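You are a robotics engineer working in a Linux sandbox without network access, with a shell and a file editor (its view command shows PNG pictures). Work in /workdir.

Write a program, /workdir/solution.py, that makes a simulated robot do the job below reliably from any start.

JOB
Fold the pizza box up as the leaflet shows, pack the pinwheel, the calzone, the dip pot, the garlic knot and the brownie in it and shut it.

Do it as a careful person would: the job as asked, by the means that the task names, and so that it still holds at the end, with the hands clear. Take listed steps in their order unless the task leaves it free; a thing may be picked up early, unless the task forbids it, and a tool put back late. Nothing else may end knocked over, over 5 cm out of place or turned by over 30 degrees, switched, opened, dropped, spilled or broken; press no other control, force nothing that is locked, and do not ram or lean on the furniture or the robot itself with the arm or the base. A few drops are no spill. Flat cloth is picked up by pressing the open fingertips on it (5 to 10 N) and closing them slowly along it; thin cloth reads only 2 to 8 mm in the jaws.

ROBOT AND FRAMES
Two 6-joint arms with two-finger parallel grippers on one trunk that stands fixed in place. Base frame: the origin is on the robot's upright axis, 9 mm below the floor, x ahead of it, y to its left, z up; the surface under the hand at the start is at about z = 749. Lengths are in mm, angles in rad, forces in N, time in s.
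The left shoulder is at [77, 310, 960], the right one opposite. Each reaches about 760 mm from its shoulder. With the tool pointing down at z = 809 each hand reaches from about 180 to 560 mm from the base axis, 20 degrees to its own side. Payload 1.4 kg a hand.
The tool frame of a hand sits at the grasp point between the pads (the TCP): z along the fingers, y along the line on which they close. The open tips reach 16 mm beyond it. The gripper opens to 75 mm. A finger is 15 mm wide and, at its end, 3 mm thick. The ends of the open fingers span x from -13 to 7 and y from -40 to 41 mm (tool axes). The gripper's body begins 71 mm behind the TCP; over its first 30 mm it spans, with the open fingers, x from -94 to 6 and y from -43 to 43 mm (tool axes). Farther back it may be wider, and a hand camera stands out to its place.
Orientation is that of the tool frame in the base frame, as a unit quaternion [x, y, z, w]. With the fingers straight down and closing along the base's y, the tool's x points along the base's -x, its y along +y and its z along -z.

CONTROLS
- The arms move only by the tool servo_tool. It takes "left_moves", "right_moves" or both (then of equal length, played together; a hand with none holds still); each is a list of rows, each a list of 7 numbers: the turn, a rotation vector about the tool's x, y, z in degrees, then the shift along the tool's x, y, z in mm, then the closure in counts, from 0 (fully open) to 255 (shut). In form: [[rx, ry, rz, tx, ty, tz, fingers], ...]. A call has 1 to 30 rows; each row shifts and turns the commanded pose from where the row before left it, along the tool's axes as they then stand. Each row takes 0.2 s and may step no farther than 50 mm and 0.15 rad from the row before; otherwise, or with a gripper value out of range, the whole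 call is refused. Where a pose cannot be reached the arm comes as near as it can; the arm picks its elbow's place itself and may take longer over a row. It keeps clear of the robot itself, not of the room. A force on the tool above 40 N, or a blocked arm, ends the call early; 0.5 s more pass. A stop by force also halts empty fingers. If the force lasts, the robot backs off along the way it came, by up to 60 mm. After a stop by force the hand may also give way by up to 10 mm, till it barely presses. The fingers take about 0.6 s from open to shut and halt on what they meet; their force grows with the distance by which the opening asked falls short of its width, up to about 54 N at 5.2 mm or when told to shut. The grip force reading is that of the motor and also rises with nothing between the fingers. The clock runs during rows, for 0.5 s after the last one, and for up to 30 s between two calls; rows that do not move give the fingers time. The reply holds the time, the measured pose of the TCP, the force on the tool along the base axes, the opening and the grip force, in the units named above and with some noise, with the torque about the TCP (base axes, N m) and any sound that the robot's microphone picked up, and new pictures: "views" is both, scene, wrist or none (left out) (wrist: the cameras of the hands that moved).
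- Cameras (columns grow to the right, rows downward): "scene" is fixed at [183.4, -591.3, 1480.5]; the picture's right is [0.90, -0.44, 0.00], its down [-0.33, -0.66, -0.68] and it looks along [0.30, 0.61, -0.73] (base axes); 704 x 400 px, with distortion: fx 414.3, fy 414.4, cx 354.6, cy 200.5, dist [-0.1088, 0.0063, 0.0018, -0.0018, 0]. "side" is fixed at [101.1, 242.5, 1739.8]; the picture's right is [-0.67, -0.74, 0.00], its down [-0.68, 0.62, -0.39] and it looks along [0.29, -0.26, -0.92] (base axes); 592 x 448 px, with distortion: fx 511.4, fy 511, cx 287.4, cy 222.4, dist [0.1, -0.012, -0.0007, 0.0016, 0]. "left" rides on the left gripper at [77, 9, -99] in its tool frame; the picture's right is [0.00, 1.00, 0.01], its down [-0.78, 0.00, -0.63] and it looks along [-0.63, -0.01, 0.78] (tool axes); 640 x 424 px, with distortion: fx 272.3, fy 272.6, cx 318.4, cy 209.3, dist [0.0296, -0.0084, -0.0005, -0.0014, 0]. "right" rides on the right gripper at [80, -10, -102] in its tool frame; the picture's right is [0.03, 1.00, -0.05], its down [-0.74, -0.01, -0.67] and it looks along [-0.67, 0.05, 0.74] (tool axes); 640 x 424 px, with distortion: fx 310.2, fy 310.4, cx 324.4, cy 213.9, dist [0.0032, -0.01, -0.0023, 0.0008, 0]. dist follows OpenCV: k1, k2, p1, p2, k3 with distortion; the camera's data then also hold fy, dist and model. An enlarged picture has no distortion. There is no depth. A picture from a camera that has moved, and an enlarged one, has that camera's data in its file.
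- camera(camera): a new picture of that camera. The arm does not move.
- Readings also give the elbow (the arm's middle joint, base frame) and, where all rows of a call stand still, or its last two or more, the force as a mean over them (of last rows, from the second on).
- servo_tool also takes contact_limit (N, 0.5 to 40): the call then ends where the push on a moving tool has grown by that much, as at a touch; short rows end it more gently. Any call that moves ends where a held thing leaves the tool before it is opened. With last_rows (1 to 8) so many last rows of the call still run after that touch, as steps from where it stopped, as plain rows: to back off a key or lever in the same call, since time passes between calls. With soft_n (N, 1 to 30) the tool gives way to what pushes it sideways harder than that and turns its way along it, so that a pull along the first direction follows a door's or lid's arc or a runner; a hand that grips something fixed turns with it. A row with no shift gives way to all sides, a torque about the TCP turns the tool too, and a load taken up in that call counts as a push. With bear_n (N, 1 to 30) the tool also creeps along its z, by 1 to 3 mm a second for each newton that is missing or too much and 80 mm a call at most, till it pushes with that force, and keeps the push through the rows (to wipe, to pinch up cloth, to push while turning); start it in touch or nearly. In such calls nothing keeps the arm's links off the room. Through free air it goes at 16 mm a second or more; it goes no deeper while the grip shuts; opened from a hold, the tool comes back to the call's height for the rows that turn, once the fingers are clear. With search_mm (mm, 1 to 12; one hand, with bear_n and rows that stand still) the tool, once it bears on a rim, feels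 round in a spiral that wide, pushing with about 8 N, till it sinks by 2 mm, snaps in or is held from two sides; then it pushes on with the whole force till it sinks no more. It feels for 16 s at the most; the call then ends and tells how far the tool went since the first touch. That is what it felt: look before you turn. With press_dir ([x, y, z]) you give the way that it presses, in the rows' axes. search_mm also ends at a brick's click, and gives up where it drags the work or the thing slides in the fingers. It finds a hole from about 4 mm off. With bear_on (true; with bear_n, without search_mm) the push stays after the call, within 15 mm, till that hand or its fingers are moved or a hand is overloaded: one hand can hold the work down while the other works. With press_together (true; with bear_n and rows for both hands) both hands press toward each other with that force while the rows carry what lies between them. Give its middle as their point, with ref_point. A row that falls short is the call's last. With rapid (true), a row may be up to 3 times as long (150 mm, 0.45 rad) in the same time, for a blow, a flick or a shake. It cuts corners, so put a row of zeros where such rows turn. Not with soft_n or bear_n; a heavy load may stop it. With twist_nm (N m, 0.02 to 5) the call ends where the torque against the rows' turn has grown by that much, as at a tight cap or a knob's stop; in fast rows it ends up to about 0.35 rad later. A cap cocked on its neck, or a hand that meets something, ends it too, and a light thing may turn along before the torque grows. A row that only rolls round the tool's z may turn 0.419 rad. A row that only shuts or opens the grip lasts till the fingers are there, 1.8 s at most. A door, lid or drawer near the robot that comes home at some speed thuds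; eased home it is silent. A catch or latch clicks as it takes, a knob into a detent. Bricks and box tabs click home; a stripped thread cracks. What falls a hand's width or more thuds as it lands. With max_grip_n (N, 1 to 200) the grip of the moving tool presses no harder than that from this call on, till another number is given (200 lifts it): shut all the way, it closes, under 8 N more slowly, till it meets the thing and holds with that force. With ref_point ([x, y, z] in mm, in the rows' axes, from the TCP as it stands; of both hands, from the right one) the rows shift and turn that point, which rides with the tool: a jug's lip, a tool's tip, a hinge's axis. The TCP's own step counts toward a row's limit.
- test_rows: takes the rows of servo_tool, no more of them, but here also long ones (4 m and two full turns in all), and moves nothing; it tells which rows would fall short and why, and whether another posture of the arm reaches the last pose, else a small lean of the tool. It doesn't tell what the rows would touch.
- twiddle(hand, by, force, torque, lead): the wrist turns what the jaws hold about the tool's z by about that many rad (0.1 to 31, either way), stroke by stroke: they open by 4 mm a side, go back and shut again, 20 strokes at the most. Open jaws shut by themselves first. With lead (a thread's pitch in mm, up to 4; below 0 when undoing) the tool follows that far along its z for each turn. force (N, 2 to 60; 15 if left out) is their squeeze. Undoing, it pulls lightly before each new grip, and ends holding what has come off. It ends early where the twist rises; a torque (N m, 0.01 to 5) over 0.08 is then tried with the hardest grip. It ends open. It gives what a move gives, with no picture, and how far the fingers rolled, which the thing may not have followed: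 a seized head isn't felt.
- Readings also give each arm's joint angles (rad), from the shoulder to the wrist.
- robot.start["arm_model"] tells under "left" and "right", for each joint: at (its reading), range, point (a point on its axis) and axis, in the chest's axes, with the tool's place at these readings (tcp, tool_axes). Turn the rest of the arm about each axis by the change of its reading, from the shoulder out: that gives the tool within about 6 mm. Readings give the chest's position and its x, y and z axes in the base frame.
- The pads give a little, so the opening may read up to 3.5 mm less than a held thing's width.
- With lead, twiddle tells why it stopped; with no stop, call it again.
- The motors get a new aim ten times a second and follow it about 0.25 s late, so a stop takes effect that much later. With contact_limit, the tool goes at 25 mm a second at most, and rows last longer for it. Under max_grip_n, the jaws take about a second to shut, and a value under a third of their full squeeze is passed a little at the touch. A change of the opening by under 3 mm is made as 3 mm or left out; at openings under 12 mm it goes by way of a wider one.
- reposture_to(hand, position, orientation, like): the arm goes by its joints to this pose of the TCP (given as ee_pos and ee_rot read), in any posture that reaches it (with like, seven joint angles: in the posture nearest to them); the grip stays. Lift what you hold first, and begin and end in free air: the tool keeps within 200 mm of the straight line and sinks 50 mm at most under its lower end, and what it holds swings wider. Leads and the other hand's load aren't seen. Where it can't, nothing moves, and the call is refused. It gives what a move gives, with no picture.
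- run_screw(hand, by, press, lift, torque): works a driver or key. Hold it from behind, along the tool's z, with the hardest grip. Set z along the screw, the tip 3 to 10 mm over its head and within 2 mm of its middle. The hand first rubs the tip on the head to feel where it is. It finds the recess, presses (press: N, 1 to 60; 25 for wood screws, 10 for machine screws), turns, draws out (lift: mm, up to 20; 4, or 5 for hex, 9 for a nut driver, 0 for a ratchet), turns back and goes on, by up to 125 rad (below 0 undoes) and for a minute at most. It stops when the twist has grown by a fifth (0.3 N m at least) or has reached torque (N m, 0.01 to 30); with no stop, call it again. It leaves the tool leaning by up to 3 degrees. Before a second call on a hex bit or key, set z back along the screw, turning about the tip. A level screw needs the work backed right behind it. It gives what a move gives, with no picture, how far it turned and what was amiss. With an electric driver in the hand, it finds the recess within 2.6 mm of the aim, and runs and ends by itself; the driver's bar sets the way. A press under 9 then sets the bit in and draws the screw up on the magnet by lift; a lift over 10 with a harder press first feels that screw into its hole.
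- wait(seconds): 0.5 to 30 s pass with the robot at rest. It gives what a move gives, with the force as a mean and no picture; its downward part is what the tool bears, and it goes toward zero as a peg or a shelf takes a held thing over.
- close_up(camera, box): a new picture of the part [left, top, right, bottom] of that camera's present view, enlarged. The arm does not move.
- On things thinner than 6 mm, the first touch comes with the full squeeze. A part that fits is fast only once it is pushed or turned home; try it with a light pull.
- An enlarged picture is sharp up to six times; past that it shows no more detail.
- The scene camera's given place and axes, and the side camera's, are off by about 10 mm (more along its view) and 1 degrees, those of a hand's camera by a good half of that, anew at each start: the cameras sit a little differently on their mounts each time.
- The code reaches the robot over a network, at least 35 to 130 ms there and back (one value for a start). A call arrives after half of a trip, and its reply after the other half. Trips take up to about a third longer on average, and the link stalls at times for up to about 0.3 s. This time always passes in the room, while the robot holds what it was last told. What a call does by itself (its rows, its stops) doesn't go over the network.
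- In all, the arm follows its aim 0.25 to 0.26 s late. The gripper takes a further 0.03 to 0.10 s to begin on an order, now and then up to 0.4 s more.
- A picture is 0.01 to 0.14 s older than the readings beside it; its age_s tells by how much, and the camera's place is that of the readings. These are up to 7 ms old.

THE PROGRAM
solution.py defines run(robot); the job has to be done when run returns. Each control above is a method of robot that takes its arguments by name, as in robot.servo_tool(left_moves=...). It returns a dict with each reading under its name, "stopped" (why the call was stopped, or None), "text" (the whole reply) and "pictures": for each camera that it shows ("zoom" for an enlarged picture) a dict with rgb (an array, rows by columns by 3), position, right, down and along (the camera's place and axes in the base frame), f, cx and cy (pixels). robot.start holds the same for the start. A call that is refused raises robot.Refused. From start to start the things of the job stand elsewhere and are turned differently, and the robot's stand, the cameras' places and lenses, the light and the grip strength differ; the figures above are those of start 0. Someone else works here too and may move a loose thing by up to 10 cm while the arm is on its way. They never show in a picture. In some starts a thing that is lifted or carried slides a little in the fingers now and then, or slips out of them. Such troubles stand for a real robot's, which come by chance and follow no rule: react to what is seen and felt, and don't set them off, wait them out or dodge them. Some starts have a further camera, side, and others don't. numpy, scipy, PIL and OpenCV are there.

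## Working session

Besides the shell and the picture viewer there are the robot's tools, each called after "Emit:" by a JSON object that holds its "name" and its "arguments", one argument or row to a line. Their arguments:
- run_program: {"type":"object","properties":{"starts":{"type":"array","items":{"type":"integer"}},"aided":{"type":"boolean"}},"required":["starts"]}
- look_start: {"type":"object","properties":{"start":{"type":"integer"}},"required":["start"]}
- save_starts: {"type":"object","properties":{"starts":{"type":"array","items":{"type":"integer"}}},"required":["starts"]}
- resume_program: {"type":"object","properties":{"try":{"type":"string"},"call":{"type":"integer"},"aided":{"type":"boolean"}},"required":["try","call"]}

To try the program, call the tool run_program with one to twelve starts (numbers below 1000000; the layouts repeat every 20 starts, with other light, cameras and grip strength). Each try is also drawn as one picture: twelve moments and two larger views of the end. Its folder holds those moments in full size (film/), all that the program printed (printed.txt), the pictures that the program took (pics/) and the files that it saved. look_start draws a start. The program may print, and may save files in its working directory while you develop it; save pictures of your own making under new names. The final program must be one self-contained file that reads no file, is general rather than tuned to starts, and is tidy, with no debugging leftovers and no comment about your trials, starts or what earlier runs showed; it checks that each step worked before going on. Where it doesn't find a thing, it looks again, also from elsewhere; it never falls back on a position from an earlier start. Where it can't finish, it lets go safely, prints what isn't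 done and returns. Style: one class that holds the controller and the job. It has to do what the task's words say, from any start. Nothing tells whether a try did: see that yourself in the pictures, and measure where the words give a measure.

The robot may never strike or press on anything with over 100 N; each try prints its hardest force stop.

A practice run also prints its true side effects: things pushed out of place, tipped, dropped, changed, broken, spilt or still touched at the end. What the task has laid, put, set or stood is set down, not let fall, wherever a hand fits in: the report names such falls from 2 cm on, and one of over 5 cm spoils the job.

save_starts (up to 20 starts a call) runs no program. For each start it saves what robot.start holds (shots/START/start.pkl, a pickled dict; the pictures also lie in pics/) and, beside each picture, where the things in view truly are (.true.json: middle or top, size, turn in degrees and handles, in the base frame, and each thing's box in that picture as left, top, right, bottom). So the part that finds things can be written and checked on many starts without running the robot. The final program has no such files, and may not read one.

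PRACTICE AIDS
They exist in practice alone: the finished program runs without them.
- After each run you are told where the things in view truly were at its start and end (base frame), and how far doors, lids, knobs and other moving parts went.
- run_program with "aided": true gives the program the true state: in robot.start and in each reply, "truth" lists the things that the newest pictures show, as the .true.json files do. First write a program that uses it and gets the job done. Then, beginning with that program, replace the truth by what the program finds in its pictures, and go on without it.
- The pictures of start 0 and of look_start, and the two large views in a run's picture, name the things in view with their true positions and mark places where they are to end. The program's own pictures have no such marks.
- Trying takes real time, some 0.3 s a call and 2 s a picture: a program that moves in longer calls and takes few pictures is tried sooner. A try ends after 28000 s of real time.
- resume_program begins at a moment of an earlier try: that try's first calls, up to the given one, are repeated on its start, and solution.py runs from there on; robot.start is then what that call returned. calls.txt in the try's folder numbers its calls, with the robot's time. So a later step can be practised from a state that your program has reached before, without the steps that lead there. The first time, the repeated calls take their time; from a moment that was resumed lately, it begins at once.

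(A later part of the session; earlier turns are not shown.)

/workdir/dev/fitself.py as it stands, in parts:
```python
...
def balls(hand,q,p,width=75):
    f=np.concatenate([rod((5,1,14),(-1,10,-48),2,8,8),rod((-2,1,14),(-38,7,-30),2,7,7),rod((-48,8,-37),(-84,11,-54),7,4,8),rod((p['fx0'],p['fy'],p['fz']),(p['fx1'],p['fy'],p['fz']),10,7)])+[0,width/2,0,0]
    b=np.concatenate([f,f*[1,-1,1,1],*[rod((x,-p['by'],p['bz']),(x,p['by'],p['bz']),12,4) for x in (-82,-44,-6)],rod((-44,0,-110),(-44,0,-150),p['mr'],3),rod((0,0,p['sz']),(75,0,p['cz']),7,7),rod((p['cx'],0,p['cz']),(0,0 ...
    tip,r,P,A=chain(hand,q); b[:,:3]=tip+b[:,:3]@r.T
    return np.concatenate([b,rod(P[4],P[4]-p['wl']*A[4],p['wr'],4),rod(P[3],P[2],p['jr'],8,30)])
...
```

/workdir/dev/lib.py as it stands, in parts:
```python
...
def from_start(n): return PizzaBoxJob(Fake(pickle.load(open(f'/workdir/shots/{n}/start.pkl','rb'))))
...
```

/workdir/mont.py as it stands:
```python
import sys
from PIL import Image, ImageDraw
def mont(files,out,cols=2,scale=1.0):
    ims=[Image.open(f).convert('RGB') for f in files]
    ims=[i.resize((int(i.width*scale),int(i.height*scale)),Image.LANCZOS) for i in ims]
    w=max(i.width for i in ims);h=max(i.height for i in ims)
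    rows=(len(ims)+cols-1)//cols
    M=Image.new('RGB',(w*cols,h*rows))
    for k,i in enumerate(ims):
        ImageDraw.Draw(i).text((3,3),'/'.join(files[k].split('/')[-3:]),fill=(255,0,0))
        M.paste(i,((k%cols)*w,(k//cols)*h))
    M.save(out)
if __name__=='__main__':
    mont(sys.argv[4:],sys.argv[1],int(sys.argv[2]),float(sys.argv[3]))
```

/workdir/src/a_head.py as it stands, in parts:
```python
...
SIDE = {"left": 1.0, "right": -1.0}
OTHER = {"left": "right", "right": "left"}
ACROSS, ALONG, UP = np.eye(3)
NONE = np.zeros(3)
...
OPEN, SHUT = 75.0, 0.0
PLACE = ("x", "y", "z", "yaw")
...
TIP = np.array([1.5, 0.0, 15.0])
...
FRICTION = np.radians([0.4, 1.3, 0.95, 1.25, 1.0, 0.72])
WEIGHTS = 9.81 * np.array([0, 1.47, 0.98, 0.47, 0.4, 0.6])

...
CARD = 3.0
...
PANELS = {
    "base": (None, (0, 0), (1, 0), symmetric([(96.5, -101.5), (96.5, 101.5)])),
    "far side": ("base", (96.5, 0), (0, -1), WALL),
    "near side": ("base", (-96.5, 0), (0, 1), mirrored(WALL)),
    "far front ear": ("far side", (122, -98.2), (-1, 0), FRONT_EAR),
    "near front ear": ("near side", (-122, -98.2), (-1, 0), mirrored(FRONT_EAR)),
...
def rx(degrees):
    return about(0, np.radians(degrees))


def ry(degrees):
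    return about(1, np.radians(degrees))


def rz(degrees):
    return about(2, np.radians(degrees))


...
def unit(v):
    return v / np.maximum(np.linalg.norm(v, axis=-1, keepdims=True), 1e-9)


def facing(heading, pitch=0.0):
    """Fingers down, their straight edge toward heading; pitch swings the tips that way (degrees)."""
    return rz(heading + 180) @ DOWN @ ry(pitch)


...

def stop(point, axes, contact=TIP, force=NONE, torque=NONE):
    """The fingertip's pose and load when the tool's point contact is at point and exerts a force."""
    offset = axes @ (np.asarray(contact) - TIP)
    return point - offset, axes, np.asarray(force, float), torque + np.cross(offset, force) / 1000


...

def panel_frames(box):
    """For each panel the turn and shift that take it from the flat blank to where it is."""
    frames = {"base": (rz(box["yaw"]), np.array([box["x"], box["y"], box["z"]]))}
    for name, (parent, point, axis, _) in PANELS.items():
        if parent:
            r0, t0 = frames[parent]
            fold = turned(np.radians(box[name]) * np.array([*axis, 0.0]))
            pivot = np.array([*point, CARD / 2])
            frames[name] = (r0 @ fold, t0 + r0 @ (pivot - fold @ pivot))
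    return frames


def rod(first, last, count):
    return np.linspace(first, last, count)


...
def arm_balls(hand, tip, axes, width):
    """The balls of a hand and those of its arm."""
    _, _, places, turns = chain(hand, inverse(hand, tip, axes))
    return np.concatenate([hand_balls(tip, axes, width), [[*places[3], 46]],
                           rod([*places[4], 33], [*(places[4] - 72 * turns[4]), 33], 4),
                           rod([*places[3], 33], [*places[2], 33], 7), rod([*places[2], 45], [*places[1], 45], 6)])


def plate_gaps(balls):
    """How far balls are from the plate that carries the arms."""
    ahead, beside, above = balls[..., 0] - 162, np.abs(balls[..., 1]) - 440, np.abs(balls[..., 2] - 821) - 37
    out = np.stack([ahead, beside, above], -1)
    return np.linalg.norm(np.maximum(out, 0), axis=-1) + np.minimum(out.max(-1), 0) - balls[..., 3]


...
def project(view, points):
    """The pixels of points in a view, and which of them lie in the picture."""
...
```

View /workdir/pics/m.png

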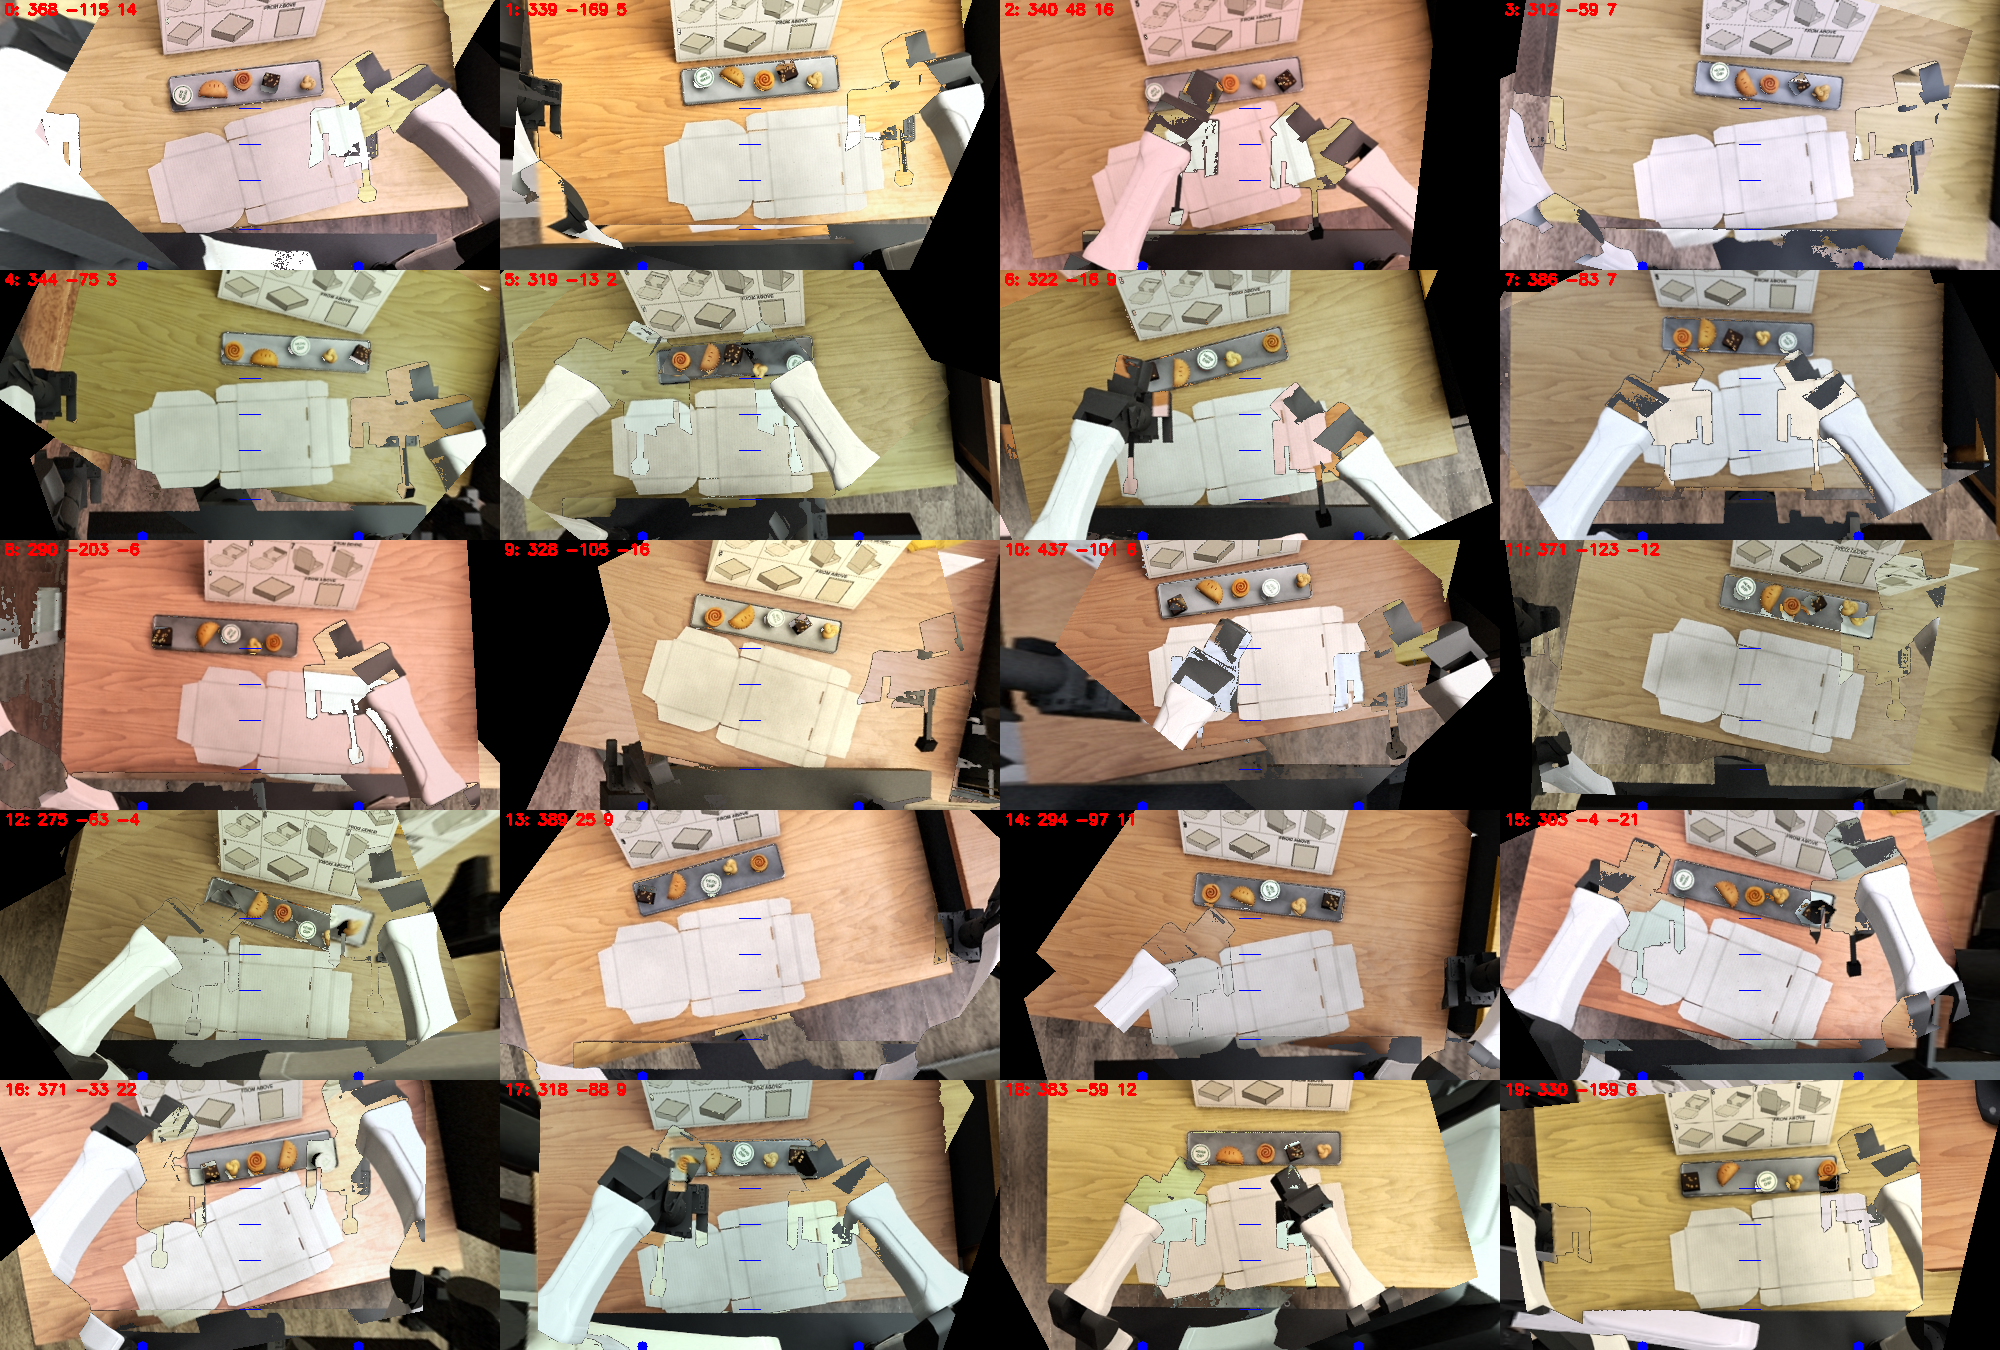

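```bash
cd /workdir && for r in 028 032 034; do echo "## $r"; sed -n '/^def experiment/,$p' runs/${r}_start7/solution.py | cut -c1-260; done; python3 mont.py pics/m.png 3 0.7 $(ls runs/044_start12/pics/*left.png | sort -V | sed -n '15p;17p') $(ls runs/044_start9/pics/*right.png | sort -V | sed -n '16p') $(ls runs/037_start7/pics/*zoom.png | sort -V | tail -2) $(ls runs/027_start7/pics/*zoom.png | sort -V | tail -2 | head -1)
```

```text
## 028
def experiment(j):
    h='right'; C=(1.5,39,16); R=rx(D(10))@facing(180)
    H2=np.array([0,-94.6,52.6])
    for a in (225,240,255):
        R=rx(D((255-a)/3))@facing(180)
        j.move(step=8,right=[S(j,H2+34*yz(a)-3*yz(a+90),R,C,4*yz(a+90))]); T(j,h,'roll %d'%a,C)
    j.mark('down')
    for w in (60,45,30,20,13):
        j.grip[h]=int(255*(1-w/75)); j.move(step=8,rest=1,right=[S(j,(0,-98,18),R)]); T(j,h,'w %d'%w)
    j.grip[h]=SHUT; j.move(step=8,rest=8,squeeze=20,right=[S(j,(0,-98,18),R)]); T(j,h,'shut')
    j.grip[h]=100; j.move(step=12,squeeze=200,right=[S(j,(0,-98,18),R)]*3+[S(j,(0,-98,100),R)]); T(j,h,'off')
    j.shot((0,-100,30),300); j.mark('lock')
## 032
def experiment(j):
    j.grip['left']=60; rel(j,'left',(0,0,1)); rel(j,'left',(0,0,80)); truebox(j)
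    R=facing(180); j.move(step=8,rest=1,right=[S(j,(0,-98,22),R)]); j.grip['right']=SHUT; j.move(rest=3,right=[S(j,(0,-98,22),R)]); T(j,'right','grip')
    p,R=carry(j,'right',330,-130,12); j.mark('carried')
    h='left'; RL=rx(D(-35))@facing(180); C=(1.5,37.5,15); j.grip[h]=0
    j.swing(left=S(j,(50,410,80),RL,C)[:2]); j.move(step=12,rest=1,left=[S(j,(50,410,2),RL,C)],right=[S(j,p,rx(D(7))@R,f=-5*UP,m=(.1,0,0))]); T(j,h,'tilt',C)
    j.move(step=10,rest=1,left=[S(j,(50,372,2),RL,C)]); T(j,h,'under',C); j.shot((0,180,40),600)
    H=np.array([50,101.5,1.5]); L=286-18
    j.move(step=15,left=[S(j,H+L*yz(180-10),RL,C)],right=[S(j,p,R,f=-10*UP)]); T(j,h,'arc',C)
    for aa in ((20,30,40,50),(60,70,80,90,97)):
        j.move(step=25,left=[S(j,H+L*yz(180-a),RL,C) for a in aa],right=[S(j,p,R,f=-10*UP,m=(-.12,0,0))]); T(j,h,'arc %d'%aa[-1],C)
    j.move(step=25,rest=15,left=[S(j,H+L*yz(180-97),RL,C)]); j.shot((0,100,120),600)
    j.move(step=25,left=[S(j,H+L*yz(180-a),RL,C) for a in (85,70,55,40)]+[S(j,H+330*yz(140),RL,C),S(j,H+360*yz(125),RL,C)],right=[S(j,p,R,f=-10*UP)]); T(j,h,'off',C); j.mark('raised')
    for sx,n in ((-1,'near wing'),(1,'far wing')):
        twist(j,h,n,(sx*120,305,1.5),gripaxes((sx*np.sin(D(22)),np.cos(D(22))),(-sx,0)),157); j.mark(n)
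    twist(j,h,'flap',(0,362,1.5),gripaxes((-.3,1),(-1,0)),100,back=58,e1=30); j.mark('flap')
## 034
def experiment(j):
    p,R=carry(j,'right',350,-130,3)
    h='left'; RL=rx(D(-35))@facing(180); C=(1.5,37.5,15); j.grip[h]=0
    j.swing(left=S(j,(40,405,80),RL,C)[:2]); j.move(step=12,rest=1,left=[S(j,(40,405,6),RL,C)]); j.move(step=5,rest=1,right=[S(j,p,rx(D(10))@R,f=-5*UP,m=(.1,0,0))]); T(j,h,'tilt',C)
    j.move(step=10,rest=1,left=[S(j,(40,362,6),RL,C)]); j.shot((0,180,40),600);  T(j,h,'under',C)
    H=np.array([40,101.5,1.5]); L=286-32
    j.move(step=15,left=[S(j,H+L*yz(180-10),RL,C)],right=[S(j,p,R,f=-10*UP)]); T(j,h,'arc',C)
    for aa in ((20,30,40,50),(60,70,80,90,97)):
        j.move(step=20,left=[S(j,H+L*yz(180-a),RL,C) for a in aa],right=[S(j,p,R,f=-10*UP,m=(-.12,0,0))]); T(j,h,'arc %d'%aa[-1],C)
    j.move(step=25,rest=15,left=[S(j,H+L*yz(180-97),RL,C)]); j.shot((0,100,120),600); T(j,h,'top',C)
    j.move(step=25,left=[S(j,H+L*yz(180-a),RL,C) for a in (85,70,55,40)]+[S(j,H+330*yz(140),RL,C),S(j,H+360*yz(125),RL,C)],right=[S(j,p,R,f=-10*UP)]); j.look('side'); T(j,h,'off',C); carry(j,'right',350,-140,15); j.mark('raised')
    for sx,n in ((-1,'near wing'),(1,'far wing')):
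        twist(j,h,n,(sx*120,305,1.5),gripaxes((sx*np.sin(D(22)),np.cos(D(22))),(-sx,0)),157); j.look('scene'); j.mark(n)
    twist(j,h,'flap',(0,362,1.5),gripaxes((-.3,1),(-1,0)),100,back=58,e1=30); j.look('scene'); j.tr(); j.mark('flap')
```

View /workdir/pics/m.png

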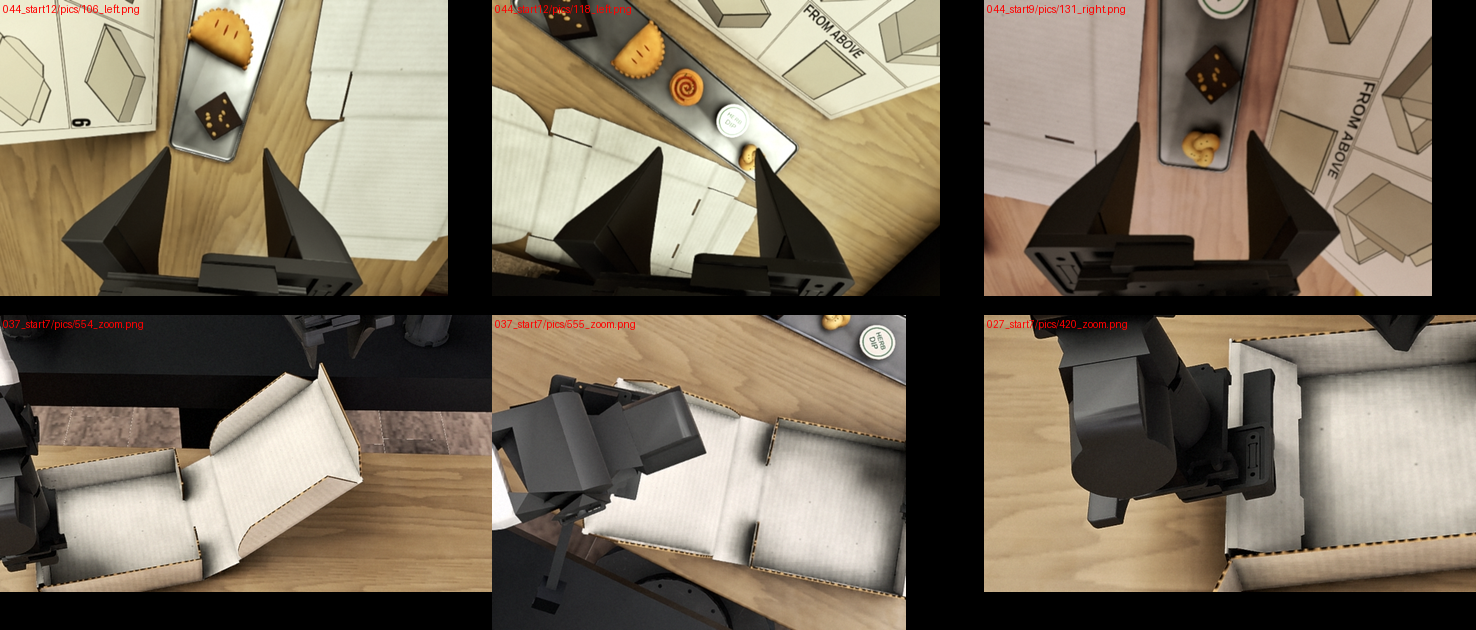

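```bash
cd /workdir && git init -q 2>/dev/null; mv src/c_calib.py src/d_calib.py; mv src/b_motion.py src/c_motion.py; cat > src/b_routines.py <<'E'


# Routines: lists of acts in the box frame. They are first checked for room, then performed.

def stop(point, axes, contact=TIP, force=NONE, torque=NONE):
    """The fingertip's pose and load when the tool's point contact is at point and exerts a force."""
    offset = axes @ (np.asarray(contact) - TIP)
    return point - offset, axes, np.asarray(force, float), torque + np.cross(offset, force) / 1000


def act(hand, opening, *stops, step=12, rest=0, squeeze=200, firm=0):
    """A hand goes through stops; with firm, it adds up to that force to get to each of them."""
    return {"hand": hand, "opening": opening, "stops": stops, "step": step, "rest": rest,
            "squeeze": squeeze, "firm": firm}


def arc(degrees):
    """The direction that rises from the box's front over the top to its back."""
    return rx(-degrees) @ -ALONG


def leaning(degrees):
    """Jaws along the box, the hand leaning toward its front."""
    return rx(degrees) @ facing(180)


def outward(hand, pitch=0.0):
    """Jaws across the box, the camera toward the hand's own end of it."""
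    return facing(180 - 90 * SIDE[hand], pitch)


def pressed(hand, y, force, work):
    """Do work while the open fingertips of a hand pin the card to the table."""
    def tips(z, load=0.0):
        return stop((0, y, z), outward(hand, -33), (7, 0, 16), -load * UP)

    return [act(hand, OPEN, tips(90), tips(8), tips(3), tips(3, 3), tips(3, force / 2), tips(3, force), step=15),
            *work, act(hand, OPEN, tips(3, force / 2), tips(3), tips(10), tips(90), step=20)]


def gripping(hand, point, axes):
    """Take hold of an upright wall from above."""
    return [act(hand, 56, stop(point + 75 * UP, axes), stop(point, axes), step=15, rest=1),
            act(hand, SHUT, stop(point, axes), rest=3)]


def releasing(hand, point, axes):
    return [act(hand, SHUT, stop(point, axes, force=3 * UP), rest=1),
            act(hand, 40, stop(point, axes), stop(point, axes), stop(point + 75 * UP, axes), step=20)]


def pinch_side(hand, out):
    """Start a flat side: one finger pins the base while the other presses on the side's edge and lifts it."""
    jaw, axis = np.sign(outward(hand)[0, 1] * out), -out * ALONG
    beside, anchor = np.array([157.3 * out, 80 * SIDE[hand], 0]), np.array([79.3 * out, 80 * SIDE[hand], 3])

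    def outer(z, load=0.0):
        return stop(beside + z * UP, ry(4 * out) @ outward(hand), (1.5, 37.5 * jaw, 16), -load * UP)

    def inner(roll, load, moment=0.0, half=33.5, z=0.0):
        return stop(anchor + z * UP, ry(-roll * out) @ outward(hand), (1.5, -half * jaw, 16), -load * UP, moment * axis)

    return [act(hand, OPEN, outer(90), outer(5), outer(0, 1), rest=1),
            act(hand, OPEN, *(inner(-2.3, load, -0.375, 37.5) for load in (5, 9, 16, 23)), step=3, rest=1),
            act(hand, SHUT, inner(-2.3, 23, -0.45, 37.5), step=3, rest=3, squeeze=20),
            act(hand, SHUT, *(inner(roll, 23, min(0.1, roll / 200)) for roll in np.linspace(2.5, 25, 6)), squeeze=20),
            act(hand, OPEN, inner(25, 12), inner(25, 4), inner(25, 0), inner(12, 0, z=35))]


def fold_side(hand, name, box, top):
    """Bend a side over to the angle top, from where it springs back to upright."""
    out, now = np.sign(PANELS[name][1][0]), max(box[name], 8)
    axes, hinge = outward(hand, -23), np.array([96.5 * out, 55 * SIDE[hand], 1.5])
    contact = (7, 37.5 * np.sign(axes[0, 1] * out), 16)

    def pad(angle, push=0.0, away=NONE):
        spoke, normal = rz(90 * out) @ arc(angle), rz(90 * out) @ arc(angle + 90)
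        point = 50.8 * spoke - UP * min(11, 50.8 * spoke[2]) if angle < 90 else 40 * spoke
        force = push * unit(normal - UP * (angle > 125)) - spoke * np.interp(angle, [30, 60], [4, 0]) * (push > 0)
        return stop(hinge + point - 1.5 * normal + away, axes, contact, force)

    start, aside = min(now, 75), 9 * out * ACROSS
    rising = [pad(a, np.interp(a, [now, now + 12, 80, 100], [0.1, 3, 3, 4])) for a in np.arange(start, 125, 12)]
    work = [act(hand, OPEN, pad(start, away=aside + 50 * UP), pad(start, away=aside)),
            act(hand, OPEN, *rising, step=5, firm=5),
            act(hand, OPEN, pad(132, 5), pad(140, 9), *[pad(top, 13)] * 5, step=5, firm=12, rest=20),
            act(hand, OPEN, pad(135, 4), *(pad(a) for a in (120, 100, 80, 65)), pad(65, away=60 * UP), step=15)]
    return pressed(OTHER[hand], -70 * SIDE[hand], 22, pinch_side(hand, out) * int(box[name] < 20) + work)


def fold_ear(hand, name, box, top):
    """Sweep an ear round its upright crease with the shut fingers."""
    out, end = np.sign(PANELS[name][1])

    def finger(angle, z=32.0):
        return stop([96.5 * out, 98.2 * end, z] + rz((angle - 18) * out * end) @ (42 * end * ALONG), outward(hand, -22))

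    start = box[name] - 14
    return [act(hand, SHUT, finger(start, 95), finger(start), step=15),
            act(hand, SHUT, *(finger(a) for a in np.linspace(start, top, 14)), step=10, rest=24),
            act(hand, SHUT, *(finger(a) for a in np.linspace(top, 75, 5)), finger(75, 95), step=16)]


def fold_front(wall):
    """Raise the front wall, roll its top over the ears and squeeze the tabs into their slots."""
    hold, axes = np.array([97.0 * wall, 30, 28]), outward("left", -20)
    foot, outer, inner = np.array([20.0 * wall, -101.5, 1.5]), (1.5, -37.5, 15), (1.5, 39, 16)

    def under(point, push=NONE):
        return stop(point, leaning(35), outer, push)

    def over(hinge, radius, angle, push):
        point = np.array([0, hinge, 52.6]) + radius * arc(angle) - 3 * arc(angle + 90)
        return stop(point, leaning(min(10, (255 - angle) / 3)), inner, push * arc(angle + 90))

    start = foot - [0, 123, 0.5]
    return [*gripping("left", hold, axes),
            act("right", OPEN, under(start + 90 * UP), under(start), step=15),
            act("left", SHUT, stop(hold + 28 * UP, axes), step=8, rest=1),
            act("right", OPEN, under(foot - [0, 92, 0.5]), under(foot + 92 * arc(15)), step=8),
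            act("left", SHUT, stop(hold, axes), stop(hold, axes, force=-15 * UP), step=8),
            act("right", OPEN, *(under(foot + 92 * arc(a), 1.5 * arc(a + 90)) for a in (30, 45, 60, 75, 88)), step=10),
            act("right", OPEN, *(under(foot + 92 * arc(a)) for a in (75, 60, 45)), under((0, -220, 70)),
                under((0, -270, 70)), stop((0, -195, 62), leaning(10), inner), step=18),
            act("right", OPEN, *(stop([0, -105.5, -16.5] + 106.3 * arc(a), leaning(10), inner, 1.5 * arc(a + 90))
                                 for a in (60, 75, 90)), step=10),
            act("right", OPEN, *(over(-101.5, 39, a, 3.5) for a in (120, 150, 180, 200, 220)),
                *(over(-94.6, 34, a, 4) for a in (225, 240, 255)), step=8, firm=2),
            act("right", OPEN, stop((0, -108, 12), leaning(0)), step=8, rest=1)], releasing("left", hold, axes)


FRONT_GRIP = np.array([0.0, -98.0, 22.0])


def held(work):
    """Do work while the right hand holds the box by its front wall."""
    return [*gripping("right", FRONT_GRIP, leaning(0)),
            act("right", SHUT, stop(FRONT_GRIP, leaning(0), force=-8 * UP, torque=-0.1 * ACROSS)),
            *work, *releasing("right", FRONT_GRIP, leaning(0))]


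def on_lid(wall, lid, along, outside=0.0, x=0.0):
    """A point on the lid, so far from its crease, at these angles of the back wall and the lid."""
    return [x, 101.5, 1.5] + 51.1 * arc(180 - wall) + along * arc(180 - wall - lid) + outside * arc(270 - wall - lid)


def raise_lid():
    """Tip the box to get a finger under the lid, then swing the back wall and the lid up."""
    def pad(point):
        return stop(point, leaning(-35), (1.5, 37.5, 15))

    way = [pad(on_lid(min(a, 90), max(a - 90, 0), 205, x=30)) for a in (10, 25, 40, 55, 70, 90, 105, 122)]
    return held([act("left", OPEN, pad((30, 405, 80)), pad((30, 405, 4)), step=15),
                 act("right", SHUT, stop(FRONT_GRIP + 10 * UP, leaning(9), torque=0.1 * ACROSS), step=5, rest=1),
                 act("left", OPEN, pad((30, 364, 4)), way[0], step=10),
                 act("right", SHUT, stop(FRONT_GRIP, leaning(0), force=-10 * UP, torque=-0.12 * ACROSS), step=5),
                 act("left", OPEN, *way[1:], step=20, rest=20),
                 act("left", OPEN, *way[:2:-1], pad(on_lid(48, 0, 290, x=30)), step=25)])


def fold_lid_edge(name, box, top, tilt):
    """Grip a wing or the flap of the raised lid and turn it round its crease."""
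    out = np.sign(PANELS[name][1][0])
    point = np.array([120 * out, 305, 1.5] if out else [0, 362, 1.5])
    fingers = rz(-tilt * (out or -1)) @ -ALONG
    edge = np.cross(fingers, UP) * (out or 1)
    axes = np.stack([edge, np.cross(fingers, edge), fingers], 1)

    def jaws(angle, back=0.0, moment=0.0):
        wall = box["back wall"] if out else np.interp(angle, [0, top], [box["back wall"], 20])
        turn, shift = panel_frames({**box, **dict.fromkeys(PLACE, 0.0), name: angle, "back wall": wall})[name]
        return stop(turn @ (point - back * fingers) + shift, turn @ axes, torque=moment * turn @ [*PANELS[name][2], 0])

    now, end = box[name], 0.57 * top
    return [act("left", OPEN, jaws(now, 80), jaws(now), step=15, rest=1), act("left", SHUT, jaws(now), rest=3),
            act("left", SHUT, *(jaws(a, 0, min(0.15, (a - now) / 130)) for a in np.linspace(now, top, 14)), rest=20),
            act("left", SHUT, *(jaws(a) for a in np.linspace(top, end, 6))),
            act("left", 45, jaws(end), jaws(end), jaws(end, 80), step=15)]
E
python3 - <<'E'
a=open('/workdir/src/a_head.py').read()
i=a.index('def stop('); k=a.index('def panel_frames')
a=a[:i]+a[k:]
a=a.replace('''def rod(first''','''def corners(box):
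    """The corners of all panels."""
    frames = panel_frames(box)
    return np.concatenate([np.c_[outline, [CARD / 2] * len(outline)] @ frames[name][0].T + frames[name][1]
                           for name, (*_, outline) in PANELS.items()])


def rod(first''')
a=a.replace('''def plate_gaps(balls):
    """How far balls are from the plate that carries the arms."""
    ahead, beside, above = balls[..., 0] - 162, np.abs(balls[..., 1]) - 440, np.abs(balls[..., 2] - 821) - 37
    out = np.stack([ahead, beside, above], -1)
    return np.linalg.norm(np.maximum(out, 0), axis=-1) + np.minimum(out.max(-1), 0) - balls[..., 3]
''','''def block_gaps(balls, block):
    """How far balls are from a block, given by its middle, axes and half sizes."""
    middle, axes, half = block
    out = np.abs((balls[..., :3] - middle) @ axes) - half
    return np.linalg.norm(np.maximum(out, 0), axis=-1) + np.minimum(out.max(-1), 0) - balls[..., 3]
''')
a=a.replace('''WEIGHTS = 9.81''','''PLATE = (np.array([0.0, 0.0, 821.0]), np.eye(3), np.array([162.0, 440.0, 37.0]))
WEIGHTS = 9.81''')
open('/workdir/src/a_head.py','w').write(a)
E
cat > dev/s4.py <<'E'
exec(open('/workdir/dev/lib.py').read())
C=[(230,520),(130,560),(330,500),(400,450),(260,350)]
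for n in range(20):
    j=from_start(n); c=j.fixed['scene']['position']; G=np.array([(x,y,760) for x in range(200,600,40) for y in range(-350,350,40)]); o=[]
    for h in SIDE:
        for x,y in C:
            az=np.degrees(np.arctan2(y-300,x-60))*SIDE[h]; B=arm_balls(h,np.array([x,y*SIDE[h],990.]),facing(180+az*.8),75)
            d=unit(G-c); t=(B[:,:3]-c)@d.T; hid=((np.sum((B[:,:3]-c)**2,1)[:,None]-t*t)<B[:,3:]**2).any(0); o.append('%2d'%(100*hid.mean()))
        o.append('|')
    print(n,np.int32(c),'in %d'%(100*project(j.fixed['scene'],G)[1].mean()),*o,list(j.fixed))
E
python3 dev/s4.py
```

```text
0 [ 183 -591 1480] in 100  0  0  0  0  0 | 18  0 35 33 61 | ['scene', 'side']
1 [ 263 -732 1379] in 100  0  0  0  0  0 | 70  0 55 31 37 | ['scene', 'side']
2 [ 323 -547 1398] in 87  0  0  0  0  0 |  0  0 25 45 60 | ['scene', 'side']
3 [1275  524 1605] in 100  0  0  0  0  0 |  0  0  0  0  0 | ['scene', 'side']
4 [ 851  366 1607] in 99  0  0  0  0  0 |  0  0  0  0  0 | ['scene', 'side']
5 [ 803 -108 1552] in 100  0  0  0  0  0 |  0  0  0  0  0 | ['scene', 'side']
6 [ 206 -540 1433] in 95  0  0  0  0  0 |  8  0 34 37 67 | ['scene', 'side']
7 [ 940   29 1519] in 100  0  0  0  0  0 |  0  0  0  0  0 | ['scene', 'side']
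8 [ 737 -497 1590] in 100  0  0  0  0  0 |  0  0  0  1  0 | ['scene', 'side']
9 [ 733  777 1820] in 100  0  0  1 12  0 |  0  0  0  0  0 | ['scene', 'side']
10 [ 229 -994 1485] in 100  0  0  0  0  0 | 52  1 33 15 23 | ['scene', 'side']
11 [ 963  129 1617] in 100  0  0  0  0  0 |  0  0  0  0  0 | ['scene', 'side']
12 [ 133  705 1316] in 100 25 88 17 27 31 |  0  0  0  0  0 | ['scene', 'side']
13 [1025  534 1523] in 100  0  0  0  0  0 |  0  0  0  0  0 | ['scene', 'side']
14 [ 832  428 1444] in 99  0  0  0  0  0 |  0  0  0  0  0 | ['scene', 'side']
15 [ 440  755 1374] in 100  1  0 52 57 16 |  0  0  0  0  0 | ['scene', 'side']
16 [ 788  361 1552] in 100  0  0  0  0  0 |  0  0  0  0  0 | ['scene', 'side']
17 [ 154 -651 1350] in 100  0  0  0  0  0 | 70 28 42 44 32 | ['scene', 'side']
18 [ 165  561 1496] in 100 11  0 30 29 51 |  0  0  0  0  0 | ['scene', 'side']
19 [  116 -1021  1534] in 100  0  0  0  0  0 | 60 32 31 28 26 | ['scene', 'side']
```

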